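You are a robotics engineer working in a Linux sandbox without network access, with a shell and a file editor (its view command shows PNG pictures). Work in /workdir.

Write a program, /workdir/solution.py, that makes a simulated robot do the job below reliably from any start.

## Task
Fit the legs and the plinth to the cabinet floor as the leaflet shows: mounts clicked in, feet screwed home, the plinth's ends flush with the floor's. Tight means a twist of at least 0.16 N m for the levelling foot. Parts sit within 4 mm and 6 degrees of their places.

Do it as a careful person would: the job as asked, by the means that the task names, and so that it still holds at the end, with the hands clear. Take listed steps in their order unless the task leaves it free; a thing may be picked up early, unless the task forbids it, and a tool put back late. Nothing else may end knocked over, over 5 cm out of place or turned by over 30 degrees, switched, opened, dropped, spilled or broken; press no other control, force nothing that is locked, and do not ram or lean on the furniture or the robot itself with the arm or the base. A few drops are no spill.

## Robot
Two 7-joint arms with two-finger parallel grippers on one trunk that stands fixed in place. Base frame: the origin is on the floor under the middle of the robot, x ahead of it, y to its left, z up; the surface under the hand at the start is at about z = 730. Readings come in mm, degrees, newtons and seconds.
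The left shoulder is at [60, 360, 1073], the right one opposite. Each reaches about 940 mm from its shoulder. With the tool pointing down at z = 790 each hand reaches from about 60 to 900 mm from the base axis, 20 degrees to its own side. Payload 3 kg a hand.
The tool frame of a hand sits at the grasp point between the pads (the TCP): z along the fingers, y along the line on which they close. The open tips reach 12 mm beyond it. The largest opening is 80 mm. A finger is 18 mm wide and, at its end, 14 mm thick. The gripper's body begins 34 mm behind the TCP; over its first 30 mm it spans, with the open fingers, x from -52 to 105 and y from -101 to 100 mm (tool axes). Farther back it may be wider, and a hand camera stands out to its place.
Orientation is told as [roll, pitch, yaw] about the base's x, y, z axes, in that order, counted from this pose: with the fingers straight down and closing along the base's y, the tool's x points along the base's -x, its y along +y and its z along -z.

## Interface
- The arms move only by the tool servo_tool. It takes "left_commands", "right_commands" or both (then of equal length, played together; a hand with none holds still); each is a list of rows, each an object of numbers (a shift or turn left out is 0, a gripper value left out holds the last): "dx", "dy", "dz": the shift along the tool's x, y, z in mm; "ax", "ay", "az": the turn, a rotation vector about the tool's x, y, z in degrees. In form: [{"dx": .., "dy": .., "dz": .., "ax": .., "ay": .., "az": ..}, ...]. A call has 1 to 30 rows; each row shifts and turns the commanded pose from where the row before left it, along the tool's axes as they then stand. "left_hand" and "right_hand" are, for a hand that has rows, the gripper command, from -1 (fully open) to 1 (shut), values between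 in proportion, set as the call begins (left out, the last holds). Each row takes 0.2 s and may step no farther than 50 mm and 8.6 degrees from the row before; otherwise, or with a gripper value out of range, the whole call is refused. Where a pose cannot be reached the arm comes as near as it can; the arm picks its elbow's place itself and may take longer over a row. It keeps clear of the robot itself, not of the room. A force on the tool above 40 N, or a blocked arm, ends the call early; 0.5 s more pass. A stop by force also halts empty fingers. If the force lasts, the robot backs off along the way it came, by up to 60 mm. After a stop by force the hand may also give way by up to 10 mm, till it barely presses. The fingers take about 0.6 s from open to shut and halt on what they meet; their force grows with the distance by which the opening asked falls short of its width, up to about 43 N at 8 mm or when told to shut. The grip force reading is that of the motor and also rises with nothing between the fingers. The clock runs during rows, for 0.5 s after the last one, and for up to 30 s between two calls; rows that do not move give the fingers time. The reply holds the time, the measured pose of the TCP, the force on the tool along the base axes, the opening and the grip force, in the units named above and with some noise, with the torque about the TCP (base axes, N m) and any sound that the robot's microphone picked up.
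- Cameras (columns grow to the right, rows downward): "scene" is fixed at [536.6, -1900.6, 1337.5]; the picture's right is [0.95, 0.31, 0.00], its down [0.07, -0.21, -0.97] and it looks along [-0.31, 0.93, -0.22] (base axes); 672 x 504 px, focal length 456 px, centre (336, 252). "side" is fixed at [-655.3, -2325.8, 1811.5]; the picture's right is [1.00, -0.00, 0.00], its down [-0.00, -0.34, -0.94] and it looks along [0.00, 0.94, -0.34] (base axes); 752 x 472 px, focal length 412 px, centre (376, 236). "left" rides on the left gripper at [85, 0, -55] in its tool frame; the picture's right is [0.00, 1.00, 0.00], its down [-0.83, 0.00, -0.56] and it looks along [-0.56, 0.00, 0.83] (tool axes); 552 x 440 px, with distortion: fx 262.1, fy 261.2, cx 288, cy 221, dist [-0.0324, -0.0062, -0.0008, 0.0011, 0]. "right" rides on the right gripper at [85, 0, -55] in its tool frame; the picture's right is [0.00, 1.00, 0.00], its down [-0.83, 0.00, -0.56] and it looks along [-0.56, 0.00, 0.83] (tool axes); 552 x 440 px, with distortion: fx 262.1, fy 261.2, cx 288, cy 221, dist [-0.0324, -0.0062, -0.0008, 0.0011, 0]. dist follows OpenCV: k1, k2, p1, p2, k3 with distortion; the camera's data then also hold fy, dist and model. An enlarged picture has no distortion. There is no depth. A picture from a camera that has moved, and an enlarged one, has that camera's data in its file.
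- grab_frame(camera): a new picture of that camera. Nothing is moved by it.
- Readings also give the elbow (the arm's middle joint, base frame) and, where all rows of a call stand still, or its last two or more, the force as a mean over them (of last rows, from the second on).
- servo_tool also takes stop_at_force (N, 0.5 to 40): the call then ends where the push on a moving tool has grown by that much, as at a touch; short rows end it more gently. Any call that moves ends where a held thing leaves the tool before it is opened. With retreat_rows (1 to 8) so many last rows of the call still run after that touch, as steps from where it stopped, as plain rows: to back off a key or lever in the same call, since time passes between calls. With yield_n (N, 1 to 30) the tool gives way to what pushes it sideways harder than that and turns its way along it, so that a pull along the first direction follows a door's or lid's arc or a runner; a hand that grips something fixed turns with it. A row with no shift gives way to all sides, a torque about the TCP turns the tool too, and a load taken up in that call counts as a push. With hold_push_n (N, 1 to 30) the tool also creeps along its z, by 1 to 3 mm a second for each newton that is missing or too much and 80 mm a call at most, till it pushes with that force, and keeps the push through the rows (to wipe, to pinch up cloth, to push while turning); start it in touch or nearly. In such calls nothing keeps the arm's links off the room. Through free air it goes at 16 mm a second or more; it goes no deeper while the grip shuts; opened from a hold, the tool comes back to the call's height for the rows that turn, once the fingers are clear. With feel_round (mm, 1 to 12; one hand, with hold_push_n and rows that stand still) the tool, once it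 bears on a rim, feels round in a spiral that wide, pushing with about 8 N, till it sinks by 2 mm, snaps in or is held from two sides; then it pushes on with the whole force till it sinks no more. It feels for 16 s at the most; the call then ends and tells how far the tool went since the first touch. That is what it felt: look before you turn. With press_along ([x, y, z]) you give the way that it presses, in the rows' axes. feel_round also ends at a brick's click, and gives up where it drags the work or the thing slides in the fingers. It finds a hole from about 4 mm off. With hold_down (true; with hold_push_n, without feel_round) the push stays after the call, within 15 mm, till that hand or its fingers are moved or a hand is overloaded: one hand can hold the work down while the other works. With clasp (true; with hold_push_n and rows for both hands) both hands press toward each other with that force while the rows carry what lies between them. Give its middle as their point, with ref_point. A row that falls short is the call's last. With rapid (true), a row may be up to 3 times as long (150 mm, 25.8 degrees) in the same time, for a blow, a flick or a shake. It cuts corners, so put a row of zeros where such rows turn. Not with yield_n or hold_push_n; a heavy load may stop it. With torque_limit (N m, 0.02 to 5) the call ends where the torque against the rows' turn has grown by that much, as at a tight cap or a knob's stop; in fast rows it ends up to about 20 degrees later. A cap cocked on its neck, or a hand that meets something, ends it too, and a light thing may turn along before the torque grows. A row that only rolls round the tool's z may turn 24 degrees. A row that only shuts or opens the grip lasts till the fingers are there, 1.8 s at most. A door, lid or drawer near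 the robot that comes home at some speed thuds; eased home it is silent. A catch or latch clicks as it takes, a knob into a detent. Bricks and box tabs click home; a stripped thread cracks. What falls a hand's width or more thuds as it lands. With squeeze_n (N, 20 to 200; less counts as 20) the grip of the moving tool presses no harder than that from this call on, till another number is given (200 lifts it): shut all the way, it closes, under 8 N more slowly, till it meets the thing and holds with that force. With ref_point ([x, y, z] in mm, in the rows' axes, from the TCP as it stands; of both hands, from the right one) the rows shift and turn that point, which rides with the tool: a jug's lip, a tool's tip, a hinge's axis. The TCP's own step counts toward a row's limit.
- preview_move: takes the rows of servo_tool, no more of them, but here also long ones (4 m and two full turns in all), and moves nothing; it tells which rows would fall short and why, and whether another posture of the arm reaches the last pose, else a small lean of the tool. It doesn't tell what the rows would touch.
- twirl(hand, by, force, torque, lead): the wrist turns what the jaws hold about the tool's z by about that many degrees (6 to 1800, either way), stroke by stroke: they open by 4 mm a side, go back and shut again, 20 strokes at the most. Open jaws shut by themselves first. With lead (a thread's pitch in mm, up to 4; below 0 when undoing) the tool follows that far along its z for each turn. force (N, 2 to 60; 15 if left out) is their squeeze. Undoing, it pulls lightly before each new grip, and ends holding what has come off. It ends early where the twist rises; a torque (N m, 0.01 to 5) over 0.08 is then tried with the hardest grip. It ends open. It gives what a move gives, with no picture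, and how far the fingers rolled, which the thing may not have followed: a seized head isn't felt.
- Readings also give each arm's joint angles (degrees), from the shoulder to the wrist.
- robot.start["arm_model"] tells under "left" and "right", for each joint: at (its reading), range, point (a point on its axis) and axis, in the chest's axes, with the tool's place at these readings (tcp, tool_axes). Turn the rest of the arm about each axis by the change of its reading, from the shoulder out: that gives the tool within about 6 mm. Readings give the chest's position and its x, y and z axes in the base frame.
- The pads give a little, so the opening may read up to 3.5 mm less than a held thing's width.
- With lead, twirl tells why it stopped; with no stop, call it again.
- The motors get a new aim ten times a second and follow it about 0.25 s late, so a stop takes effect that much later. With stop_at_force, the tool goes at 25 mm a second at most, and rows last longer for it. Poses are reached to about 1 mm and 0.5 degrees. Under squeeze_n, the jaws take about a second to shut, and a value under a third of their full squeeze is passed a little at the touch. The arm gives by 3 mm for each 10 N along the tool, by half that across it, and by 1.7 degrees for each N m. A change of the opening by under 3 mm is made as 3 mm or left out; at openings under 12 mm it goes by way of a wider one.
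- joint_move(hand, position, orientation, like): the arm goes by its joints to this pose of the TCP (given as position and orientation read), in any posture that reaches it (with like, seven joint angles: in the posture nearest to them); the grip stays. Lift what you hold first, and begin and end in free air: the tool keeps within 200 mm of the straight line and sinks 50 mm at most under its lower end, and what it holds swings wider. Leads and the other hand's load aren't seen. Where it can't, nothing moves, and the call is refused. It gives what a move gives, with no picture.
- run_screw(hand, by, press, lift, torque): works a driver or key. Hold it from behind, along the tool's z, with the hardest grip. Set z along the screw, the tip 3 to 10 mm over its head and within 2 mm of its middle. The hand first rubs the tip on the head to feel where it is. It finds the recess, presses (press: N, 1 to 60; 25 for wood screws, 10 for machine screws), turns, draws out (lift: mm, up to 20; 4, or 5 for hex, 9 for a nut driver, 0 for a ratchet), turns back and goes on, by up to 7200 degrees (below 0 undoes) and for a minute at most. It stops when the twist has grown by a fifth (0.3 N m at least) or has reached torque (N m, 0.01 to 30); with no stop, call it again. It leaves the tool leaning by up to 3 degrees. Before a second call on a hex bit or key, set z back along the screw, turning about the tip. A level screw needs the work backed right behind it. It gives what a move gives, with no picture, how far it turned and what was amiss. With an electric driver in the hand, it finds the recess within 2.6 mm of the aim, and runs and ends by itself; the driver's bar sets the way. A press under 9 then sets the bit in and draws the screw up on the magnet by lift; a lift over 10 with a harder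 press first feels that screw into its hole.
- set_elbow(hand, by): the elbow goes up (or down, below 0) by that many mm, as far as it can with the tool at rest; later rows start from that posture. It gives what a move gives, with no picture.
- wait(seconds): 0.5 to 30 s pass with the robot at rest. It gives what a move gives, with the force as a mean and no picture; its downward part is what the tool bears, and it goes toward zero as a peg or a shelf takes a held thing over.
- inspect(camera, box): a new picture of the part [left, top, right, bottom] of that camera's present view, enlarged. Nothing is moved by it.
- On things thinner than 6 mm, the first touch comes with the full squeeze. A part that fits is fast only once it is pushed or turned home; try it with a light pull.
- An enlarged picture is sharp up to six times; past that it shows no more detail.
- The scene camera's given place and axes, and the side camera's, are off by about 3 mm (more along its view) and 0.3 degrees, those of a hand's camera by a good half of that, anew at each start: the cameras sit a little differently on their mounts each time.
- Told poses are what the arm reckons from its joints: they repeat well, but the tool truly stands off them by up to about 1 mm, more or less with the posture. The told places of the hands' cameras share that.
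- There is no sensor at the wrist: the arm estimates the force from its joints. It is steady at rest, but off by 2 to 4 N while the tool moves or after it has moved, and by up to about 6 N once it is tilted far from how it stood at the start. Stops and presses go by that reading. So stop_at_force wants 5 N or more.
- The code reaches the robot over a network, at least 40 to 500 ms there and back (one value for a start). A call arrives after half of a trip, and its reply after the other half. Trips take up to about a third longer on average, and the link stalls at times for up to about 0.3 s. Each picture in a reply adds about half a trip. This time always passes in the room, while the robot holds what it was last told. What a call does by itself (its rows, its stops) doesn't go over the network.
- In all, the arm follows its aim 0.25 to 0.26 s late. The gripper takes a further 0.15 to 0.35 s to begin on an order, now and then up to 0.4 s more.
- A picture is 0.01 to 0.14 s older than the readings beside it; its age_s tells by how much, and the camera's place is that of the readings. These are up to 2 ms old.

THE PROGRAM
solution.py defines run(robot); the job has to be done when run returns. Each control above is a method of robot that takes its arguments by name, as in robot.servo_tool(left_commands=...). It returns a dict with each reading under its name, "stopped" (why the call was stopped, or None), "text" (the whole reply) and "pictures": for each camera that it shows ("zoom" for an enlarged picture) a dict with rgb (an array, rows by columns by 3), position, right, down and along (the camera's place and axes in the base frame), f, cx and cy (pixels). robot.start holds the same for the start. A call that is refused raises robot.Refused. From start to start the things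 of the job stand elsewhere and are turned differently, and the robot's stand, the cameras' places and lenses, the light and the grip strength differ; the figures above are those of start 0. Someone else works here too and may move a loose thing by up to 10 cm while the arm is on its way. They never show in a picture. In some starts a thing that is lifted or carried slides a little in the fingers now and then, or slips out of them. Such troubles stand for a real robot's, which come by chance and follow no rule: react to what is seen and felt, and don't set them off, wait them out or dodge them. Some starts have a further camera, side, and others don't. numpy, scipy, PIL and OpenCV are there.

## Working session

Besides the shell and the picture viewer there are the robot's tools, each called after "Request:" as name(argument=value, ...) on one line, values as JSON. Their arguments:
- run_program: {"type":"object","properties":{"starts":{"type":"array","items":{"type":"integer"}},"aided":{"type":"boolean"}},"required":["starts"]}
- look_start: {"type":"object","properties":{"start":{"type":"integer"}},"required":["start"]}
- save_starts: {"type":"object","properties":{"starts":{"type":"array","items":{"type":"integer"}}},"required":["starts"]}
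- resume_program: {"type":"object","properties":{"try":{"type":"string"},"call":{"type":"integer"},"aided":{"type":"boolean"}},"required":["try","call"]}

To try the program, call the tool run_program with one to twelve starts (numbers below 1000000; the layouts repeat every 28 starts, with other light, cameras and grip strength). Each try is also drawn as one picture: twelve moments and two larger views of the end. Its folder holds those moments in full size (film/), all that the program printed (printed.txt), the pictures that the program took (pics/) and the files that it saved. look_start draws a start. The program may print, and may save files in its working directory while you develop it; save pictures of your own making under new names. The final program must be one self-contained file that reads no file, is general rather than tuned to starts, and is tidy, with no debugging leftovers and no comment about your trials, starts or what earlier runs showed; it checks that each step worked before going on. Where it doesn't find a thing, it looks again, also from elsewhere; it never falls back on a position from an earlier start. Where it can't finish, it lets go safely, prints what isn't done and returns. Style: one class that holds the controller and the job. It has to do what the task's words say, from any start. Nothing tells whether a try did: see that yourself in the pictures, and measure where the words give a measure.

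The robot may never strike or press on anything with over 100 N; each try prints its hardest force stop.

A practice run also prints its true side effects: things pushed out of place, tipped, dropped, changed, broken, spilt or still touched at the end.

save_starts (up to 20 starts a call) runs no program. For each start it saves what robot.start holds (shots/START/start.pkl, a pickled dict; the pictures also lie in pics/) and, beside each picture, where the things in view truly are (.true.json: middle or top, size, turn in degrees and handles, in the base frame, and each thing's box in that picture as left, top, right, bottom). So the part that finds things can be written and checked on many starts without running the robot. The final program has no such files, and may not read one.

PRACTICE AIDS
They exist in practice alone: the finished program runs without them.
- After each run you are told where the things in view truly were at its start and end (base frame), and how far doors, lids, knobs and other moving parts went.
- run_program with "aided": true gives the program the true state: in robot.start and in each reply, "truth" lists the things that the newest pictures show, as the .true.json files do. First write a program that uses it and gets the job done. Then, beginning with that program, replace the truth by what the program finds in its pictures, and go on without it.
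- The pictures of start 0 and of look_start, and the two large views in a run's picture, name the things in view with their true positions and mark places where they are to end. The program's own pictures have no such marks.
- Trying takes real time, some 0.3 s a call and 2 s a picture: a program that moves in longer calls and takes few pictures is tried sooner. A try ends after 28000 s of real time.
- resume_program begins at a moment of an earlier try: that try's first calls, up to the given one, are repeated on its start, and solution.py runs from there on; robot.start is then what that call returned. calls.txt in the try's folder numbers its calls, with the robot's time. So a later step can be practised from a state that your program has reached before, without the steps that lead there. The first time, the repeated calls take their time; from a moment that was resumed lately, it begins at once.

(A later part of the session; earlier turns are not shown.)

```bash
cd /workdir; cat dev/p3_find.py dev/p4_plan.py
```

```text
# ---------------------------------------------------------------- finding things

CELL, LAYER = 2.0, 4.0
GRID_X, GRID_Y = np.arange(-60, 1360, CELL), np.arange(-1040, 1040, CELL)


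def cells(points):
    """Row and column of the grid under each point."""
    index = np.round((np.atleast_2d(points)[:, :2] - [GRID_X[0], GRID_Y[0]]) / CELL).astype(int)
    return tuple(index.clip(0, [len(GRID_X) - 1, len(GRID_Y) - 1]).T)


def zone(centre, x0, x1, y0, y1):
    """The cells of the grid, short of its borders, within a rectangle that is counted from a centre."""
    x, y = GRID_X[:, None] - centre[0], GRID_Y - centre[1]
    return (x > x0) & (x < x1) & (y > y0) & (y < y1) & (np.abs(GRID_X[:, None] - 650) < 470) & (np.abs(GRID_Y) < 780)


def footprint(corners, grow=0):
    """The cells of the grid under a convex body."""
    out = np.zeros((len(GRID_X), len(GRID_Y)), np.uint8)
    outline = cv2.convexHull(np.int32(np.c_[cells(corners)[::-1]]))
    cv2.fillConvexPoly(out, outline, 1)
    cv2.polylines(out, [outline], True, 1, 1 + grow)
    return out > 0


def placed(things):
    return [(SHAPES[thing.kind], thing.pose) for thing in things]


def corners(thing):
    return apply(thing.pose, SHAPES[thing.kind].corners)


def middle(thing):
    return apply(thing.pose, SHAPES[thing.kind].middle)


def apart(first, second):
    """The level distance between two points."""
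    return float(np.hypot(first[0] - second[0], first[1] - second[1]))


def resting(kind, rotation, spot, level):
    """The pose of a thing that lies turned like this with its middle over a spot."""
    body = SHAPES[kind]
    return pose(rotation, np.r_[spot[:2] - (rotation @ body.middle)[:2], level - (body.corners @ rotation[2]).min()])


def uprighted(kind, at):
    """A pose that leans only by the error of its fit, set straight."""
    if lean(at) > 5:
        return at
    rotation, centre = turn(Z, heading(at[:3, 0])), SHAPES[kind].middle
    return pose(rotation, apply(at, centre) - rotation @ centre)


def silhouette(view, bodies, grow=0):
    """The pixels that these bodies cover."""
    covered = np.zeros(view.size[::-1], np.uint8)
    for body, at in bodies:
        for solid in body.solids:
            outline = cv2.convexHull(np.int32(8 * project(view, apply(at, solid.corners))))
            cv2.fillConvexPoly(covered, outline, 1, shift=3)
    return cv2.dilate(covered, np.ones((2 * grow + 1,) * 2)) if grow else covered


def clear_pixels(view, bodies):
    """How much each pixel counts: nothing where the hand or these bodies are, little where it looks aslant."""
    clear = cv2.erode(1 - silhouette(view, view.blockers + bodies), np.ones((7, 7)), borderValue=0)
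    pixels = np.dstack([*np.meshgrid(*map(np.arange, view.size)), np.ones(clear.shape)])
    steepness = -unit(pixels @ np.linalg.inv(view.lens).T) @ view.pose[2, :3]
    return np.float32(clear * np.clip((steepness - 0.55) / 0.3, 0, 1))


def laid_flat(view, image, box, height):
    """An image drawn onto a level plane, over a box (two slices) of the grid."""
    xs, ys = GRID_X[box[0]], GRID_Y[box[1]]
    plane = np.c_[CELL * Y, CELL * X, [xs[0], ys[0], height] - view.pose[:3, 3]]
    return cv2.warpPerspective(image, view.lens @ view.pose[:3, :3].T @ plane, (len(ys), len(xs)),
                               flags=cv2.INTER_LINEAR | cv2.WARP_INVERSE_MAP)


def edge_layers(views, covers):
    """A function that gives, for each level plane above the table, the edges on which the views agree there."""
    images = [(view, np.log(view.rgb.astype(np.float32) + 14), clear_pixels(view, covers)) for view in views]

    @lru_cache(maxsize=None)
    def layer(index):
        total = np.zeros((3, len(GRID_X), len(GRID_Y)), np.float32)
        for view, image, clear in images:
            (top, bottom), (left, right) = cells(view.pose[:3, 3] + [[-640], [640]])
            box = np.s_[top:bottom + 1, left:right + 1]
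            flat, weight = (laid_flat(view, item, box, TABLE + index * LAYER) for item in (image, clear))
            total[(slice(None), *box)] += *edge_marks(flat, 0.15) * weight, weight
        return total[:2] / (total[2] + 0.2)

    return layer


def match_from_above(layer, kind, at, box):
    """How well a thing's edges, as seen from above, are there when it is shifted to each cell of a box."""
    body, up = SHAPES[kind], at[2, :3]
    facing, other = (normals @ up > 0.03 for normals in (body.faces, body.others))
    index = np.flatnonzero(np.where(body.outline_only, facing ^ other, facing | other)
                           & (np.abs(body.tangents @ up) < 0.86) & (apply(at, body.points)[:, 2] < TABLE + 120))
    index = index[~hidden(body.solids, body.points[index], 1e5 * up)][::2]
    points, tangents = apply(at, body.points[index]), body.tangents[index] @ at[:3, :3].T
    doubled = 2 * np.arctan2(tangents[:, 1], tangents[:, 0])
    marks = np.c_[np.cos(doubled), np.sin(doubled)]
    marks -= marks.mean(0) * (1 if kind in NEEDED else 0.5)
    marks = np.float32(marks / np.sqrt(len(marks) * np.square(marks).sum()))
    rows, columns = box
    total = np.zeros((rows.stop - rows.start, columns.stop - columns.start), np.float32)
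    for (i, j, k), mark in zip(np.round((points - TABLE * Z) / [CELL, CELL, LAYER]).astype(int), marks):
        window = layer(k)[:, rows.start + i:rows.stop + i, columns.start + j:columns.stop + j]
        total += mark[0] * window[0] + mark[1] * window[1]
    return total


def candidates(layer, kind, area, level, count, rests=None):
    """The best few places and poses for a kind of thing that rests on a level within an area of the grid."""
    box = ndimage.find_objects(area.astype(int))[0]
    best, chosen, poses = np.zeros(area[box].shape, np.float32), np.zeros(area[box].shape, int), []
    for rotation, period, step, weight in RESTS[kind][:rests]:
        for yaw in np.arange(0, period, step):
            poses.append(resting(kind, turn(Z, yaw) @ rotation, np.zeros(2), level))
            score = weight * match_from_above(layer, kind, poses[-1], box) * area[box]
            chosen[score > best] = len(poses) - 1
            best = np.maximum(best, score)
    peaks = np.argwhere((best == ndimage.maximum_filter(best, 25)) & (best > 0.1))
    things = [Record(kind=kind, score=best[i, j], pegs_known=False, moves=0,
                     pose=shifted(poses[chosen[i, j]], [GRID_X[box[0]][i], GRID_Y[box[1]][j], 0])) for i, j in peaks]
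    return sorted(things, key=lambda thing: -thing.score)[:count]


def find_fixture(layer, views, kind, area, level):
    """The one thing of a large kind within an area, or None."""
    things = candidates(layer, kind, area, level, 4)
    slack, reaches = [0.01, 0.01, 1, 2, 2, 0.3], (4, 3, 3)
    if kind == "stand":
        things = [Record(kind=kind, score=thing.score, pose=thing.pose @ pose(position=(across, along, 0)))
                  for thing in things[:2] for across in range(-20, 21, 4) for along in (-8, 0, 8)]
    if kind == "leaflet":
        slack, reaches = [1, 6, 3, 15, 25, 2], (24, 16, 12, 8, 6, 4, 3)
    for thing in things:
        thing.pose = fit_pose(views, SHAPES[kind], thing.pose, slack, reaches)
        thing.score *= edge_score(views, SHAPES[kind], thing.pose)
    return max((thing for thing in things if thing.score > 0.08), key=lambda thing: thing.score, default=None)


def find_parts(views, wanted, grounds, covers, doubts):
    """So many loose parts of each kind. Grounds: area, level and how many ways to lie. Doubts: false finds so far."""
    layer, things = edge_layers(views, covers), []
    found = [thing for kind in wanted if wanted[kind] for area, level, rests in grounds
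             for thing in candidates(layer, kind, area, level, 12, rests)]
    for thing in found:
        thing.score *= 0.8 ** sum(kind == thing.kind and apart(spot, middle(thing)) < 15 for kind, spot in doubts)
    for thing in sorted(found, key=lambda thing: -thing.score):
        if len(things) < sum(wanted.values()) + 8 and all(apart(middle(thing), middle(other)) > 34 for other in things):
            things.append(thing)
    for thing in things:
        at = fit_pose(views, SHAPES[thing.kind], thing.pose, [1, 1, 8, 3, 3, 1], (5, 4, 3, 3))
        thing.pose = uprighted(thing.kind, at)
        thing.score *= np.sqrt(edge_score(views, SHAPES[thing.kind], at))
    things.sort(key=lambda thing: -thing.score)
    return [thing for kind, count in wanted.items()
            for thing in [thing for thing in things if thing.kind == kind and thing.score > 0.11][:count]]


def emptied(view, things):
    """A view with these parts painted out."""
    rgb = cv2.inpaint(view.rgb, silhouette(view, placed(things), 6), 3, cv2.INPAINT_TELEA)
    return Record(rgb=rgb, pose=view.pose, lens=view.lens, blurred={})


def novelty(view, empty):
    """For each pixel, from -1 to 1, how surely it shows something that a view from the same place didn't."""
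    marks = np.c_[square(200) + view.pose[:2, 3], np.full(4, FLOOR_TOP)]
    warp = cv2.getPerspectiveTransform(*(np.float32(project(each, marks)) for each in (empty, view)))
    change = log_image(view) - cv2.warpPerspective(log_image(empty), warp, view.size, borderMode=cv2.BORDER_REPLICATE)
    change -= np.median(change, (0, 1))
    darker = -change.mean(2)
    tint = np.linalg.norm(change + darker[..., None], axis=2)
    sure = cv2.morphologyEx(np.maximum(tint / 0.11, darker / 0.45), cv2.MORPH_OPEN, np.ones((3, 3)))
    return np.clip(3 * sure - 3, -1, 1)


def new_spots(views, area):
    """The few points above an area of the grid that most of the views show as new."""
    box, heights = ndimage.find_objects(area.astype(int))[0], TABLE + np.arange(12, 110, 8)
    layers = [sum(laid_flat(view, view.news, box, z) for view in views)
              / (sum(laid_flat(view, np.abs(view.news), box, z) for view in views) + 0.7) * area[box] for z in heights]
    sure = ndimage.uniform_filter(np.array(layers), (2, 9, 9))
    peaks = np.argwhere((sure == ndimage.maximum_filter(sure, (2 * len(heights), 25, 25))) & (sure > 0.15))
    peaks = sorted(peaks, key=lambda peak: -sure[tuple(peak)])[:4]
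    return [np.array([GRID_X[box[0]][i], GRID_Y[box[1]][j], heights[k]]) for k, i, j in peaks]


def any_turns(kind):
    """Turns of a part that are spread evenly over all the ways that it may lie."""
    count, (_, period, step, _) = 160, RESTS[kind][0]
    leans = np.degrees(np.arccos(np.linspace(1, -1, count)))
    return [turn(Z, 137.5 * index) @ turn(Y, leans[index]) @ turn(Z, spin)
            for index in range(count) for spin in np.arange(0, period, max(step, 18))]


def stray(views, kind, spot):
    """A part near a spot, turned any way, whose silhouettes best cover what is new in the views."""
    body, places = SHAPES[kind], spot + np.mgrid[-28:29:2.8, -28:29:2.8, -24:25:4].reshape(3, -1).T
    patches, guesses = [], []
    for view in views:
        corner = np.round(project(view, spot)[0]) - 64
        news = cv2.warpAffine(view.news, np.c_[np.eye(2), -corner], (128, 128))
        lens = view.lens - np.c_[np.zeros((3, 2)), [*(corner + 28), 0]]
        columns, rows = np.int32(np.round(project(view, places) - project(view, spot)) + 28).clip(0, 56).T
        patches.append((Record(pose=view.pose, lens=lens, size=(72, 72)), news, rows * 57 + columns))
    patches = sorted(patches, key=lambda patch: -np.abs(patch[1][40:88, 40:88]).sum())[:4]
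    for rotation in any_turns(kind):
        at, cover = pose(rotation, spot - rotation @ body.middle), 0
        for patch, news, index in patches:
            mask = np.float32(silhouette(patch, [(body, at)]))
            cover = cover + cv2.matchTemplate(news, mask, cv2.TM_CCORR).ravel()[index]
        cover = np.where(places[:, 2] - spot[2] + apply(at, body.corners)[:, 2].min() > TABLE - 7, cover, -np.inf)
        guesses.append((cover.max(), shifted(at, places[cover.argmax()] - spot)))
    guesses.sort(key=lambda guess: -guess[0])
    return Record(kind=kind, score=guesses[0][0], pose=guesses[0][1], guesses=[at for _, at in guesses[:120]],
                  pegs_known=False, moves=0)


def best_fit(views, kind, starts, slack, axes=np.eye(3), enough=0.85, tries=8):
    """The best pose, and its score, that the fits give from where these starts match the last of the pictures."""
    body, best = SHAPES[kind], (starts[0], 0.0)
    for start in slides(views[-1], body, starts, axes * np.square(slack[3:]) @ axes.T)[:tries]:
        at = fit_pose(views, body, start, slack, (3, 2, 2, 1.2, 1.2, 0.8, 0.6), axes)
        best = max(best, (at, edge_score(views, body, at)), key=lambda fit: fit[1])
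        if best[1] > enough:
            break
    return best

# ---------------------------------------------------------------- room for the hand

MARGINS = {14: 0.0, 8: 0.5, 4: 1.5, 2: 4.0}

# Where a part may be gripped firmly enough to fit it: a point, the closing line (None: any across its axis), the
# width and a cost.
FIRM_GRIPS = {
    "mount": [((0, 0, 14.5), axis, 30, 0) for axis in (X, Y)],
    "clip": [((0, 0, 9), Y, 37.4, 0)],
    "leg": [((0, 0, 66), None, 29, 0), ((0, 0, 48), None, 29, 0.7), ((0, 0, 32), None, 29, 1.5)],
    "foot": [((0, 0, 8), None, 46, 0)],
    "plinth": [((0, y, 69), X, 10, abs(y) / 20) for y in range(-120, 121, 20)],
}
# Where else it may be gripped only to move it.
ROUGH_GRIPS = {
    "mount": [(off * np.cross(Z, axis) + 1.5 * Z, axis, 52, 4 + abs(off) / 10) for axis in (X, Y) for off in (0, -16, 16)]
             + [((0, 0, -6), X, 40, 7)] + [((x, 0, -6), Y, 7.8, 7) for x in (-16, 16)],
    "clip": [((13.4, 0, 9), X, 64, 5), ((30.4, 0, 27), Y, 31.7, 5), ((44, 0, 9), Y, 31.7, 5)]
            + [((x, y, 9), Z, 18, 5) for x, y in ((-17, 0), (0, -17), (0, 17))],
    "leg": [((0, 0, 10), axis, 22, 4) for axis in (X, Y)],
    "foot": [((0, 0, -9), None, 17.6, 5)] + [((*point, 8), Z, 15.7, 5) for point in circle(19, sides=8)],
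}
SKEW = 14

# The leans at which a part may be let go on the table; from most of them it tips over into a more upright rest.
LEANS = {"mount": (0, 27, 45, 60, 105, 118), "clip": (0, 25, 45, 90), "leg": (0, 90), "foot": (0, 39, 55, 90, 100)}


def box_points(boxes, spacing):
    clouds = []
    for box in boxes:
        steps = [np.linspace(low, high, int((high - low) / spacing) + 2) for low, high in box.reshape(3, 2)]
        grid = np.stack(np.meshgrid(*steps), -1).reshape(-1, 3)
        clouds.append(grid[((grid == box[::2]) | (grid == box[1::2])).any(1)])
    return np.vstack(clouds)


@lru_cache(maxsize=None)
def finger_points(gap):
    return box_points(finger_boxes(gap), 4)


PALM = np.vstack([box_points(PALM_BOXES, 8)] + [np.c_[circle(46), np.full(32, z)] for z in range(-200, -105, 10)])
HULL = np.vstack([box_points(PALM_BOXES, 300), PALM[-320::4]])
BOWL = np.array([turn(Z, yaw) @ turn(Y, dip) @ X for dip in range(0, 91, 10) for yaw in range(0, 360, 10 + dip // 3)])


def headroom(tools):
    """How far above the table the hand, short of its fingers, is in one pose or in each of several."""
    return (tools[..., 2, :3] @ HULL.T).min(-1) + tools[..., 2, 3] - TABLE


def wrist_centre(tool, shoulder):
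    """Where the forearm ends: beside the tool's axis, on the side of the shoulder."""
    hub = tool[:3, 3] - 207 * tool[:3, 2]
    return hub + 88 * unit(shoulder - hub - (shoulder - hub) @ tool[:3, 2] * tool[:3, 2])


def arm_points(tool, shoulder):
    """Points on the hand behind the fingers, on the wrist and under the end of the forearm."""
    wrist = wrist_centre(tool, shoulder)
    inward = unit(unit(shoulder - wrist) + 0.15 * Z)
    across = unit(np.cross(tool[:3, 2], inward))
    centres = wrist + np.array([-45 * across, 0 * across, 45 * across, 60 * inward, 120 * inward])
    return np.vstack([apply(tool, PALM), (centres[:, None] + 56 * BOWL).reshape(-1, 3)])


def height_maps(centre, bodies):
    """The height of all that stands on the table, and the same grown sideways by each margin.

    Beyond the workplace round the centre, the room counts as taken.
    """
    heights = np.where(np.abs(GRID_Y - centre[1]) > 600, TABLE + 240, TABLE) + 700 * (GRID_X[:, None] > centre[0] + 400)
    heights = heights.astype(np.float32)
    for body, at in bodies:
        for solid in body.solids:
            points = apply(at, solid.corners)
            rows, columns = cells(points)
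            box = np.s_[rows.min():rows.max() + 1, columns.min():columns.max() + 1]
            top = np.full(heights[box].shape, points[:, 2].max())
            for normal, offset in zip(solid.normals @ at[:3, :3].T, solid.offsets):
                if normal[2] > 0.2:
                    rest = offset + normal @ at[:3, 3] - normal[0] * GRID_X[box[0], None] - normal[1] * GRID_Y[box[1]]
                    top = np.minimum(top, rest / normal[2])
            heights[box] = np.maximum(heights[box], top * footprint(points)[box])
    discs = {margin: cv2.getStructuringElement(cv2.MORPH_ELLIPSE, (margin + 1, margin + 1)) for margin in MARGINS}
    return {0: heights, **{margin: cv2.dilate(heights, disc) for margin, disc in discs.items()}}


def crowding(room, points):
    """The cost of the margin that these points keep from everything; endless if they keep none."""
    under = cells(points)
    return next((cost for margin, cost in MARGINS.items() if (points[:, 2] > room[margin][under] + 1).all()), np.inf)


def closing_lines(thing, axis, skewed):
    """The directions, either way round, in which the fingers may close on a part: square to it or skewed."""
    rotation = thing.pose[:3, :3]
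    if axis is not None:
        lines = [rotation @ axis, -rotation @ axis]
    else:
        level = unit(np.cross(rotation[:, 2], Z)) if 1 < lean(thing.pose) < 179 else rotation[:, 0]
        lines = [turn(rotation[:, 2], degrees) @ level for degrees in range(0, 360, 15)]
    if skewed:
        others = [other for other in rotation.T[2 * (axis is None):] if abs(other @ lines[0]) < 0.5]
        lines = [unit(line + np.tan(np.radians(skew)) * other) for line in lines for other in others for skew in (-SKEW, SKEW)]
    return [line for line in lines if abs(line[2]) < 0.55]


def grasps(thing, most_slant):
    """The ways to grip a part: firm ones that far off its axis at most, or with None any.

    Back is the way out; spots are the places on the pads (tool x and z) where the grip may lie.
    """
    up, grips = thing.pose[:3, 2], [(*grip, True) for grip in FIRM_GRIPS[thing.kind]]
    spots = [(0, z) for z in (0, 3, 6, 8.5, 11.5)]
    if most_slant is None:
        grips += [(*grip, False) for grip in ROUGH_GRIPS[thing.kind]]
        spots += [(7, 5), (-7, 5), (7, 10.5), (-7, 10.5)] + [(0, 15), (0, 18), (0, 20)] * (thing.kind == "leg")
    for (point, axis, width, cost, firm), skewed in product(grips, (False, True)[:1 + (most_slant is None)]):
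        for closing in closing_lines(thing, axis, skewed):
            back = unit(Z - closing[2] * closing)
            coaxial = np.degrees(np.arctan2(np.cross(back, up) @ closing, back @ up))
            for pitch in wrapped(coaxial, 7.5) + np.arange(-60, 61, 7.5):
                along = turn(closing, pitch) @ -back
                slant = np.degrees(np.arccos(np.clip(-along @ up, -1, 1)))
                tool = pose(np.c_[np.cross(closing, along), closing, along], apply(thing.pose, point))
                if slant <= (most_slant or 180) and headroom(tool) > -12:
                    yield Record(tool=tool, back=back, width=width + 5 * skewed, firm=firm and not skewed, spots=spots,
                                 cost=cost + 5 * skewed + 0.03 * slant + 4 * abs(closing[2]))


def grips_cleanly(thing, tool, grasp):
    """Whether the hand comes down round a part, and closes, without touching it anywhere but at the grip."""
    points = np.vstack([finger_points(grasp.width + 2), finger_points(min(grasp.width + 14, 80)), PALM[PALM[:, 2] > -60]])
    local = inverse(thing.pose)
    points = apply(local @ tool, points[np.linalg.norm(points, axis=1) < 90])
    return not hidden(SHAPES[thing.kind].solids, points, 1e5 * local[:3, :3] @ grasp.back, grow=0.8).any()


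def straightenings(thing):
    """The turns in which a part may be let go on the table: ever less upright ones, and at last the present one."""
    rotation, now = thing.pose[:3, :3], lean(thing.pose)
    axes = [unit(np.cross(rotation[:, 2], Z))] if 5 < now < 172 else [rotation[:, 0], rotation[:, 1]]
    return [[turn(axis, now - then) @ rotation for axis in axes] for then in LEANS[thing.kind] if then < now - 20] + [[rotation]]


def free_run(room, thing, way):
    """How far a part can slide along a level way before it meets something."""
    skin = apply(thing.pose, SHAPES[thing.kind].skin)
    buried = [np.sum(room[0][cells(skin + far * way)] > skin[:, 2] + 5) for far in range(0, 81, 5)]
    return 5 * next((index for index, count in enumerate(buried[1:]) if count > buried[0] + 3), 16)


def shoves(thing, way, length):
    """The ways to move a part with shut fingers, as a cost, a start and a run: push it from behind or stroke its top."""
    skin, centre = apply(thing.pose, SHAPES[thing.kind].skin), middle(thing)
    low, top = np.sort(skin[:, 2])[[0, -1]]
    behind = centre + (((skin - centre) @ way).min() - 19) * way
    crest = skin[skin[:, 2] > top - 3]
    crest = crest.mean(0) + max(((crest - crest.mean(0)) @ way).max() - 9, 0) * way
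    tilts = [0 * X] + [turn(Z, bearing) @ X * tilt for tilt in (30, 45) for bearing in range(0, 360, 30)]
    for yaw, tilt in product(range(0, 360, 30), tilts):
        tool = tool_pose((0, 0, 0), yaw, tilt)
        tips = apply(tool, finger_points(0))
        for height in (low + 6, centre[2], top - 10):
            yield (height - low) / 10, shifted(tool, np.r_[behind[:2], height + 12]), (length + 5) * way
        yield 8, shifted(tool, crest + 3 * Z - tips[tips[:, 2] < tips[:, 2].min() + 1].mean(0)), 28 * way - 15 * Z
```

```bash
cd /workdir; sed -n 1,460p dev/p5_ctrl.py
```

```text
# ---------------------------------------------------------------- the job

CRUISE = TABLE + 220
PARKED = {hand: tool_pose([330, 560 * SIDE[hand], 1120], -80 * SIDE[hand]) for hand in HANDS}
SURVEY = [(480, 450, 70, False), (480, 150, 70, False), (725, 150, 100, True), (725, 450, 100, True)]

# How each part is fitted: what it goes on, how high over that its home is and in which yaws, how far above home it
# meets the rim and how far below the rim it counts as in, the push that it needs and how far the tool may slant.
FITS = {
    "mount": Record(on="floor", height=0, yaws=(90, 270), rim=10.6, bite=3.5, push=30, slant=16),
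    "clip": Record(on="mount", height=PLATE, yaws=(180,), rim=21, bite=3.5, push=30, slant=16),
    "leg": Record(on="mount", height=PLATE, yaws=range(0, 360, 90), rim=21, bite=5, push=8, slant=16),
    "foot": Record(on="leg", height=LEG_LENGTH, yaws=range(0, 360, 15), rim=13, bite=1.7, push=6, slant=1),
}
# How many degrees each part may be turned in the fingers, about the tool's axes.
PLAY = {"mount": (1.5, 5, 2), "clip": (0.05, 5, 0.05), "leg": (0.5, 5, 6), "foot": (0.5, 5, 0.01)}
FOOT_TWIST, FOOT_PITCH = 0.25, 3
STIFFNESS = 2.4  # N for each mm that the arm's aim lies under a tool that bears on something
SPREAD = 0.11  # mm that the tool gives away from the shoulder for each N that it presses down with


class Fitter:
    """Drives the two arms and does the job. A step that goes wrong raises RuntimeError and is tried afresh."""

    def __init__(self, robot):
        self.robot = robot
        self.reading = robot.start
        chest = np.array(robot.start["chest position"], float)
        self.shoulder = {hand: chest + robot.start["arm_model"][hand]["point"][0] for hand in HANDS}
        self.wide = {hand: make_view(robot.start["pictures"][hand]) for hand in HANDS}
        self.aim = {hand: self.tool(hand) for hand in HANDS}
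        self.hand = "left"
        self.floor = self.plinth = self.stand = self.held = None
        self.fixtures, self.loose, self.doubts, self.setbacks, self.sounds = [], [], [], [], ""
        self.fitted = [{} for _ in SEATS]
        self.sweeps, self.vantage, self.empty, self.upset = 0, None, [], True

    # ------------------------------------------------------------ moving the working hand

    def command(self, name, **arguments):
        """Calls a control, listens and returns why it was stopped. After a pop, any mount may have come loose."""
        self.reading = getattr(self.robot, name)(**arguments)
        sounds = str(self.reading.get("heard", ""))
        self.sounds += sounds
        for stack in self.fitted:
            if "pop" in sounds and "mount" in stack:
                stack["mount"].fast = False
        dbg_reply(self, name, arguments)  #DBG
        return self.reading["stopped"]

    def tool(self, hand=None):
        hand = hand or self.hand
        angles = Rotation.from_euler("xyz", self.reading[hand + "_orientation"], degrees=True)
        return pose(angles.as_matrix() @ DOWN, self.reading[hand + "_position"])

    def gap(self, hand=None):
        return self.reading[(hand or self.hand) + "_finger_gap"]

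    def force(self):
        return np.array(self.reading[self.hand + "_ft_force"])

    def wrist_midway(self, hand, point):
        """The tool's yaw at a point when the wrist is midway between its stops."""
        return heading(point - self.shoulder[hand]) - 45 * SIDE[hand]

    def wrist_yaw(self, hand, tool):
        """The tool's yaw, counted the way round that the wrist can turn, and the angle left to the wrist's stops."""
        midway = self.wrist_midway(hand, tool[:3, 3])
        off = wrapped(yaw_and_tilt(tool)[0] - midway)
        return midway + off, 164 - abs(off)

    def path(self, goals, step=45.0, turn_step=7.5):
        """The poses on straight lines from the present aim through the goals."""
        poses = [self.aim[self.hand]]
        for goal in goals:
            start = poses[-1]
            (yaw0, _), (yaw1, _) = self.wrist_yaw(self.hand, start), self.wrist_yaw(self.hand, goal)
            tilt0, tilt1 = yaw_and_tilt(start)[1], yaw_and_tilt(goal)[1]
            swing = wrapped(yaw1 - yaw0) if abs(wrapped(yaw1 - yaw0)) < 8 else yaw1 - yaw0
            count = int(max(distance(start, goal) / step, np.hypot(swing, np.linalg.norm(tilt1 - tilt0)) / turn_step)) + 1
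            poses += [tool_pose(start[:3, 3] + share * (goal - start)[:3, 3], yaw0 + share * swing,
                                tilt0 + share * (tilt1 - tilt0)) for share in np.arange(1, count + 1) / count]
        return poses

    def rows(self, poses):
        """The steps from pose to pose. They are taken to a tenth only, so each makes up for the rounding of the last."""
        rows, at = [], poses[0]
        for goal in poses[1:]:
            step = inverse(at) @ goal
            values = np.round(np.r_[step[:3, 3], turn_between(np.eye(4), step)], 1)
            rows.append(dict(zip(ROW_KEYS, values.tolist())))
            at = at @ pose(turn(values[3:], 1), values[:3])
        return {self.hand + "_commands": rows}

    def servo(self, poses, opening=None, touching=False, **options):
        """Plays the poses and keeps track of the arm's aim, which rows count from; it is never told."""
        if opening is not None:
            options[self.hand + "_hand"] = float(np.clip(1 - opening / 40, -1, 1))
        stopped = self.command("servo_tool", **self.rows(poses), **options)
        tool = self.tool()
        aim = min(poses, key=lambda each: distance(each, tool)) if stopped else poses[-1]
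        miss, twist = (tool - aim)[:3, 3], turn_between(aim, tool)
        if stopped or "hold_push_n" in options:
            sunk = self.force()[2] / STIFFNESS if self.force()[2] > 5 else 0
            aim = shifted(aim, miss * (np.abs(miss) > [4, 4, 0]) - sunk * Z)
        elif not touching:
            rotation = turn(twist, 1 if np.linalg.norm(twist) > 0.9 else 0.2) @ aim[:3, :3]
            aim = pose(rotation, aim[:3, 3] + miss * np.where(np.abs(miss) > 1.2, 1, 0.25))
        self.aim[self.hand] = aim
        return stopped

    def move(self, *goals, step=45.0, opening=None):
        """Goes through the poses in straight lines, and once more to the last if it has missed that."""
        for route in (goals, goals[-1:]):
            poses = self.path(route, step)
            for first in range(0, len(poses) - 1, 30):
                stopped = self.servo(poses[first:first + 31], opening)
                if stopped or np.linalg.norm(self.force()) > 20:
                    self.setbacks.append(goals[-1])
                    raise RuntimeError(f"the hand met something: {stopped}")
            if distance(self.tool(), goals[-1]) < 2.5 and angle(self.tool(), goals[-1]) < 2:
                return
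        if distance(self.tool(), goals[-1]) > 8 or angle(self.tool(), goals[-1]) > 5:
            self.setbacks.append(goals[-1])
            raise RuntimeError("the arm fell short")

    def rise(self, by, **options):
        self.move(shifted(self.aim[self.hand], by * Z), **options)

    def lower(self, goal, step=2.0):
        """Goes down till it touches; returns how far above the goal that is."""
        step = max(step, distance(self.aim[self.hand], goal) / 29)
        self.servo(self.path([goal], step), touching=True, stop_at_force=8)
        return self.tool()[2, 3] - goal[2, 3]

    def bear_down(self, force, gap=0.0):
        """Closes a gap and loads the tool. The joints give outward under a load, so the aim goes inward as it sinks."""
        touch = shifted(self.aim[self.hand], -gap * Z)
        inward = unit((self.shoulder[self.hand] - touch[:3, 3]) * [1, 1, 0])
        loaded = shifted(touch, min(force, 22) * (SPREAD * inward - Z / STIFFNESS))
        self.servo(self.path([touch, loaded, loaded], 1.2), touching=True)

    def press(self, force, rows=8):
        aim = self.aim[self.hand]
        self.servo([aim] * (rows + 1), hold_push_n=force, press_along=(-aim[2, :3]).tolist())

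    def ease(self):
        """Takes the load off the tool."""
        self.servo(self.path([pose(self.aim[self.hand][:3, :3], self.tool()[:3, 3])], 5), touching=True)

    def set_fingers(self, opening):
        self.servo([self.aim[self.hand]] * 7, opening, touching=True)

    def hover(self, goal, within):
        """Comes straight down to a pose. A sideways step ends up to half a mm off, so it tries till one ends right."""
        for attempt in range(30):
            self.move(shifted(goal, turn(Z, 137 * attempt) @ [2.5, 0, 4]), shifted(goal, 4 * Z), goal, step=3)
            if apart(goal[:3, 3], self.tool()[:3, 3]) < within + 0.005 * attempt:
                break
        dbg(f"  hover {attempt} miss {np.round((goal - self.tool())[:3, 3], 2)} {np.round(turn_between(self.tool(), goal), 2)}")  #DBG

    def route(self, goal):
        """The corners of a free way up, over everything and on to above a pose; None if there is none."""
        hand, start = self.hand, self.aim[self.hand]
        if distance(start, goal) < 25 and angle(start, goal) < 20:
            return []
        room, held = self.floor and self.room(), self.held if self.held and self.held.hand == hand else None
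        for height, depth in ((CRUISE, None), (CRUISE, 470), (CRUISE + 110, None), (CRUISE + 110, 470)):
            route = [shifted(end, max(height - end[2, 3], 0) * Z) for end in (start, goal)]
            if depth:
                route[1:1] = [tool_pose([depth, *end[1:3, 3]], yaw_and_tilt(end)[0]) for end in route]
            poses = self.path(route, 30)[len(self.path(route[:1], 30)):]
            if room and any(self.crowding(room, hand, tool, 80, held) > MARGINS[8] for tool in poses):
                dbg("  route crowded")  #DBG
                continue
            text = self.robot.preview_move(**self.rows(self.path(route + [goal], 150, 25)[:31]))["text"]
            if "short" not in text:
                return route
            dbg(f"  route {ps(goal)} {text[:300]}")  #DBG
        self.setbacks.append(goal)
        return None

    def go_over(self, goal, opening=None):
        """Takes the hand over everything and slowly down to a pose. False if there is no way."""
        route = self.route(goal)
        if route:
            self.move(*route, opening=opening)
        if route is not None and not (route and distance(route[-1], goal) < 0.1):
            self.move(goal, step=14, opening=opening)
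        return route is not None

    def travel(self, hand, goal, opening=None):
        """Parks the other hand, makes this one the working one and takes it to a pose."""
        other = OTHER[hand]
        moves = [(other, PARKED[other], 80)] * (distance(self.aim[other], PARKED[other]) > 30) + [(hand, goal, opening)]
        for self.hand, end, fingers in moves:
            if not self.go_over(end, fingers):
                raise RuntimeError("no free way for the hand")

    # ------------------------------------------------------------ looking

    def look(self, target=None, span=None, hand=None):
        """A picture by a hand's camera: the whole, or enlarged to that span round a target."""
        hand = hand or self.hand
        if target is None:
            view = make_view(self.robot.grab_frame(camera=hand)["pictures"][hand])
        else:
            wide = self.wide[hand]
            wide.pose = self.tool(hand) @ CAMERA
            depth = max(apply(inverse(wide.pose), target)[2], 40)
            size = np.clip(span * wide.lens[1, 1] / depth / wide.size[1], 1 / 6, 1) * wide.size
            corner = np.clip(project(wide, target)[0] - size / 2, 0, wide.size - size)
            box = [int(round(value)) for value in (*corner, *(corner + size))]
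            view = make_view(self.robot.inspect(camera=hand, box=box)["pictures"]["zoom"])
        view.blockers = [(box_body(np.vstack([finger_boxes(self.gap(each)), PALM_BOXES[:1]])), self.tool(each))
                         for each in sorted({hand, self.hand})]
        return view

    def sweep(self, vantage=None):
        """Pictures of the whole table by both hands, from a given vantage or from a new one."""
        if vantage is None:
            vantage, self.sweeps = self.sweeps, self.sweeps + 1
        shift = (turn(Z, 137 * vantage) @ X * [35, 55, 0] - 12 * X) * (vantage > 0)
        views = []
        for hand in sorted(HANDS, key=lambda hand: hand != self.hand):
            for x, y, slope, facing_back in SURVEY:
                self.travel(hand, viewpoint([x, y * SIDE[hand], TABLE] + shift, 450, slope, 0, facing_back), 80)
                views.append(self.look())
        return views

    def survey(self):
        """Finds all things on the table. Parts that have strayed show against the pictures of the first survey."""
        views = self.sweep(self.vantage)
        if not self.floor:
            self.find_fixtures(views)
            self.vantage = self.sweeps - 1
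        before, self.loose = self.loose, []
        for thing in self.find_loose(views):
            same = [old for old in before if old.kind == thing.kind and abs(lean(old.pose) - lean(thing.pose)) < 15
                    and apart(middle(old), middle(thing)) < 6]
            doubted = any(apart(spot, middle(thing)) < 25 for _, spot in self.doubts)
            if not self.empty or not doubted and (same or thing.score > 0.22 and lean(thing.pose) < 45):
                self.loose.append((same + [thing])[0])
        while self.empty and self.missing() and self.find_stray(views):
            pass
        if self.missing():
            self.loose += self.find_loose(self.sweep())
        self.empty = self.empty or [emptied(view, self.loose) for view in views]
        dbg_things(self)  #DBG

    def missing(self):
        """How many parts of each kind aren't accounted for."""
        kinds = [thing.kind for thing in self.loose + self.assembly()]
        return {kind: count - kinds.count(kind) for kind, count in NEEDED.items() if count > kinds.count(kind)}

    def find_loose(self, views):
        """The missing parts that lie in one of their usual ways on the table, on a board or on the floor."""
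        bare = zone(middle(self.floor), -75, 75, -135, 135)
        for thing in self.assembly():
            bare &= ~footprint(corners(thing), 8)
        grounds = [(self.workplace(), TABLE + 1, None), (bare, FLOOR_TOP, None)]
        for board in self.fixtures[1:]:
            under = footprint(corners(board))
            grounds += [(under, TABLE + 7, 1), (under, corners(board)[:, 2].max(), None)]
        covers = placed([self.plinth, self.fixtures[0]] + self.assembly() + self.loose)
        return find_parts(views, self.missing(), grounds, covers, self.doubts)

    def find_stray(self, views):
        """Looks for one missing part, however it lies, where the pictures show something new. True if it is found."""
        for view in views:
            news = novelty(view, min(self.empty, key=lambda empty: distance(empty.pose, view.pose)))
            screened = silhouette(view, placed([self.plinth, self.fixtures[0]]), 2)
            view.news = np.where(screened, news.clip(0), news) * clear_pixels(view, placed(self.loose + self.assembly()))
        things = [stray(views, kind, spot) for spot in new_spots(views, self.workplace()) for kind in self.missing()]
        dbg(f"strays {[(t.kind, round(t.score), np.round(middle(t)).tolist(), round(lean(t.pose))) for t in things]}")  #DBG
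        dbg_stray(self, views, things)  #DBG
        for thing in sorted(things, key=lambda thing: -thing.score)[:3]:
            if thing.score > 150 and self.study(thing):
                self.loose.append(thing)
                return True
        return False

    def study(self, thing):
        """Fits a strayed part's pose in close pictures from two sides. False if they don't show it."""
        spot, room, views, options = middle(thing), self.room(extra=[thing]), [], []
        points = spot + 14 * np.array(list(product((-1, 1), repeat=3)))
        blockers = placed([self.plinth, self.fixtures[0]] + self.loose + self.assembly())
        for hand, slope, bearing in product(HANDS, (45, 60, 75, 90), range(0, 360, 30)):
            tool = viewpoint(spot, 270, slope, bearing + 11 * len(self.doubts))
            if self.strain(hand, tool) < np.inf and self.crowding(room, hand, tool, 80) == 0:
                covered = blocked(Record(pose=tool @ CAMERA, blockers=blockers), points).mean()
                options.append(Record(hand=hand, tool=tool, ray=(tool @ CAMERA)[:3, 2], cost=10 * covered))
        for _ in range(2 * bool(options)):
            best = min(options, key=lambda option: option.cost + self.strain(option.hand, option.tool)
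                       + 2 * (option.hand != self.hand) + 0.005 * angle(option.tool, self.tool()))
            self.travel(best.hand, best.tool, 80)
            views.append(self.look(spot, 130))
            views[-1].blockers += blockers + placed([self.floor])
            for option in options:
                option.cost += 20 * max(option.ray @ best.ray - 0.75, 0)
        fits = [best_fit(order, thing.kind, thing.guesses, [10, 10, 10, 6, 6, 6], enough=0.7, tries=16)
                for order in (views, views[::-1]) if views]
        at, score = max(fits, key=lambda fit: fit[1], default=(None, 0))
        for view in views: dbg_fit(view, "study", thing.kind, at, score, thing.pose)  #DBG
        if score < 0.6 * SEEN[thing.kind]:
            self.doubts.append((thing.kind, spot))
            return False
        thing.pose = uprighted(thing.kind, at)
        return True

    def workplace(self):
        """The cells of the table round the floor."""
        return zone(middle(self.floor), -380, 385, -560, 560) & ~footprint(corners(self.fixtures[0]), 10)

    def find_fixtures(self, views):
        """Finds the floor, the leaflet, the plinth and the boards that hold parts."""
        layer = edge_layers(views, [])
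        floor = find_fixture(layer, views, "floor", zone((0, 0), 350, 900, -450, 450), FLOOR_TOP - 8)
        leaflet = floor and find_fixture(layer, views, "leaflet", zone(middle(floor), 150, 400, -600, 600), TABLE + 2)
        area = floor and zone(middle(floor), -300, 300, -300, 300) & ~footprint(corners(floor), 20)
        stand = leaflet and find_fixture(layer, views, "stand", area, TABLE)
        if not stand:
            raise RuntimeError("the floor, the leaflet or the plinth wasn't seen")
        area = zone(middle(floor), -380, 385, -560, 560) & ~footprint(corners(leaflet), 10) & ~footprint(corners(floor), 30)
        boards = [find_fixture(layer, views, kind, area, TABLE) for kind in ("mount board", "leg board")]
        self.floor, self.stand = floor, stand.pose
        self.plinth = Record(kind="plinth", pose=stand.pose, in_clips=False, seen=False)
        self.fixtures = [leaflet] + [board for board in boards if board]
        for thing, height in zip([floor, *self.fixtures[1:]], (FLOOR_TOP, TABLE, TABLE)):
            thing.pose[2, 3] = height

    def examine(self, thing):
        """Fits a loose part's pose in an enlarged picture, trying all the ways that it may lie."""
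        kind, view, upright = thing.kind, self.look(middle(thing), 115), lean(thing.pose) < 5
        view.blockers += placed([other for other in self.standing() if other is not thing and other.kind != "leaflet"])
        spins = range(-45, 45, 15) if kind == "leg" else (0,)
        starts = [turned(thing.pose @ pose(turn(Z, spin)), turn(Z, yaw), SHAPES[kind].middle)
                  for spin in spins for yaw in (0, 5, -5, 10, -10)]
        at, score = best_fit([view], kind, starts, [0.5, 0.5, 10, 4, 4, 1.5] if upright else [8, 8, 10, 4, 4, 2])
        dbg_fit(view, "examine", kind, at, score, thing.pose)  #DBG
        if score < SURE[kind]:
            level = corners(thing)[:, 2].min()
            starts = [resting(kind, turn(Z, yaw) @ rotation, middle(thing), level)
                      for rotation, period, step, _ in RESTS[kind] for yaw in np.arange(0, period, step)]
            other = best_fit([view], kind, starts, [6, 6, 12, 7, 7, 1.5], tries=24)
            dbg_fit(view, "examine-all", kind, *other, thing.pose)  #DBG
            if other[1] > score + 0.08:
                (at, score), thing.pegs_known = other, False
        if score < SEEN[kind]:
            self.doubts.append((kind, middle(thing)))
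            self.setbacks.append(self.tool())
            self.loose = [other for other in self.loose if other is not thing]
            raise RuntimeError(f"a {kind} isn't where it was")
        thing.pose = uprighted(kind, at)
        self.settle(thing, view)

    def settle(self, thing, view):
        """Takes the camera's error of depth out of a part's pose: it rests on the table or a board, or in a hole."""
        ground = height_maps(middle(self.floor), placed([self.floor] + self.fixtures[1:]))[0][cells(middle(thing))][0]
        levels = np.array([TABLE] if ground == TABLE else [TABLE + 7 * (lean(thing.pose) < 5), ground])
        misses = levels - corners(thing)[:, 2].min()
        miss, ray = misses[np.abs(misses).argmin()], middle(thing) - view.pose[:3, 3]
        if abs(miss) < 4.5:
            thing.pose = shifted(thing.pose, miss * ray / ray[2])

    def see_held(self, view=None):
        """Fits the held part's pose in the hand; it may have slid or turned."""
        held, tool = self.held, self.tool()
        view = view or self.look(apply(tool @ held.grip, SHAPES[held.kind].middle), 125)
        spins = (0, 15, -15, 30, -30, 45) if held.kind == "leg" else (0,)
        skews = [0 * X] if held.firm else [0 * X, X, -X, Z, -Z]
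        starts = [tool @ pose(turn(Y, swing) @ turn(skew, SKEW)) @ held.grip @ pose(turn(Z, spin))
                  for swing in (0, 4, -4, 9, -9, 16, -16, 25, -25) for spin in spins for skew in skews]
        slack = [*(PLAY[held.kind] if held.firm else (6, 6, 6)), 4, 1.5, 4]
        at, score = best_fit([view], held.kind, starts, slack, tool[:3, :3], 0.88, 12)
        dbg_fit(view, "held", held.kind, at, score, starts[0])  #DBG
        if score < SEEN[held.kind]:
            raise RuntimeError(f"the {held.kind} isn't in the hand as it should be")
        held.grip = inverse(tool) @ at

    def see_pegs(self):
        """Shows the held mount, side on, to the parked hand's camera, to tell which way its pegs run."""
        held, other = self.held, OTHER[self.hand]
        eye = PARKED[other] @ CAMERA
        ahead = unit(eye[:3, 2] * [1, 1, 0])
        for away in (450, 400, 500):
            spot = eye[:3, 3] + away * ahead - 200 * Z
            tools = [pose(turn(np.cross(ahead, Z), -20) @ turn(Z, heading(ahead) + spin), spot) @ inverse(held.grip)
                     for spin in range(0, 360, 90)]
            self.travel(self.hand, min(tools, key=lambda tool: self.strain(self.hand, tool) + 0.01 * angle(tool, self.tool())))
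            self.check_grip()
            view, expected = self.look(spot, 100, other), self.tool() @ held.grip
            starts = [expected @ pose(turn(Z, spin)) for spin in (0, 90)]
            at, score = best_fit([view], "mount", starts, [3, 3, 3, 5, 5, 5], enough=0.75)
            at = at if angle(at, expected) < 45 else at @ pose(turn(Z, -90))
            along, across = (edge_score([view], PEGS, at @ pose(turn(Z, spin))) for spin in (0, 90))
            dbg_fit(view, f"pegs {along:.2f} {across:.2f}", "mount", at @ pose(turn(Z, 90 * (across > along))), score, expected)  #DBG
            if abs(along - across) > 0.25 and max(along, across) > 0.45:
                held.grip, held.pegs_known = held.grip @ pose(turn(Z, 90 * (across > along))), True
                return
        raise RuntimeError("the mount's pegs weren't seen")

    # ------------------------------------------------------------ planning

    def assembly(self):
        return [thing for seat in self.fitted for thing in seat.values()]

    def standing(self):
        things = [self.floor, self.plinth] + self.fixtures + self.loose + self.assembly()
        return [thing for thing in things if thing is not self.held]

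    def room(self, without=(), extra=()):
        things = [thing for thing in self.standing() if not any(thing is other for other in without)]
        return height_maps(middle(self.floor), placed(things + list(extra)) + [(JIG, self.floor.pose), (RAILS, self.stand)])

    def crowding(self, room, hand, tool, gap, held=None):
        points = [arm_points(tool, self.shoulder[hand]) - 2 * Z, apply(tool, finger_points(min(gap, 80)))]
        if held:
            points.append(apply(tool @ held.grip, SHAPES[held.kind].skin))
        return crowding(room, np.vstack(points))

    def strain(self, hand, tool):
        """The cost of a pose for the arm: endless out of reach, and raised where things went wrong before."""
        stretch = np.linalg.norm(wrist_centre(tool, self.shoulder[hand]) - self.shoulder[hand])
        spare = self.wrist_yaw(hand, tool)[1] if 255 < stretch < 716 else 0
        if spare < 10:
            return np.inf
        setbacks = sum(apart(tool[:3, 3], other[:3, 3]) < 40 and angle(tool, other) < 25 for other in self.setbacks)
        across_chest = max(300 - tool[0, 3] - SIDE[hand] * tool[1, 3], 0)
        return (max(stretch - 680, 0) / 25 + max(330 - stretch, 0) / 50 + max(90 - spare, 0) / 100 + across_chest / 50
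                + 0.02 * (180 - lean(tool)) + 1.5 * setbacks)

    def placing(self, room, hand, grip, width, targets, like=None):
        """The cost and the best of the target poses for a part that the hand holds with this grip."""
        tools = np.array(targets) @ inverse(grip)
        above = np.flatnonzero(headroom(tools) > 3)
        tools, targets = tools[above], [targets[index] for index in above]
        costs = [self.strain(hand, tool) + (0 if like is None else 0.03 * angle(like, tool) + 0.02 * distance(like, tool))
                 for tool in tools]
        best = np.inf, None
        for index in np.argsort(costs):
            if costs[index] >= best[0]:
                break
            cost = costs[index] + self.crowding(room, hand, tools[index], width + 10)
            best = min(best, (cost, targets[index]), key=lambda option: option[0])
        return best

    def holds(self, room, hand, grasp):
        """The poses near a grasp at which the hand has room to come down, with their costs and the opening for that."""
        for x, z in grasp.spots:
            tool = grasp.tool @ pose(position=(-x, 0, -z))
            if self.strain(hand, tool) == np.inf or self.crowding(room, hand, tool, grasp.width + 8) == np.inf:
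                continue
            way = [shifted(tool, out * grasp.back) for out in ((0, 20, 40, 60) if grasp.back[2] < 0.998 else (0,))]
            cost, opening = min((extra + max(self.crowding(room, hand, each, opening) for each in way), opening)
                                for opening, extra in ((grasp.width + 14, 0), (grasp.width + 8, 3)))
            yield cost + 0.02 * (x * x + z * z), tool, opening
```

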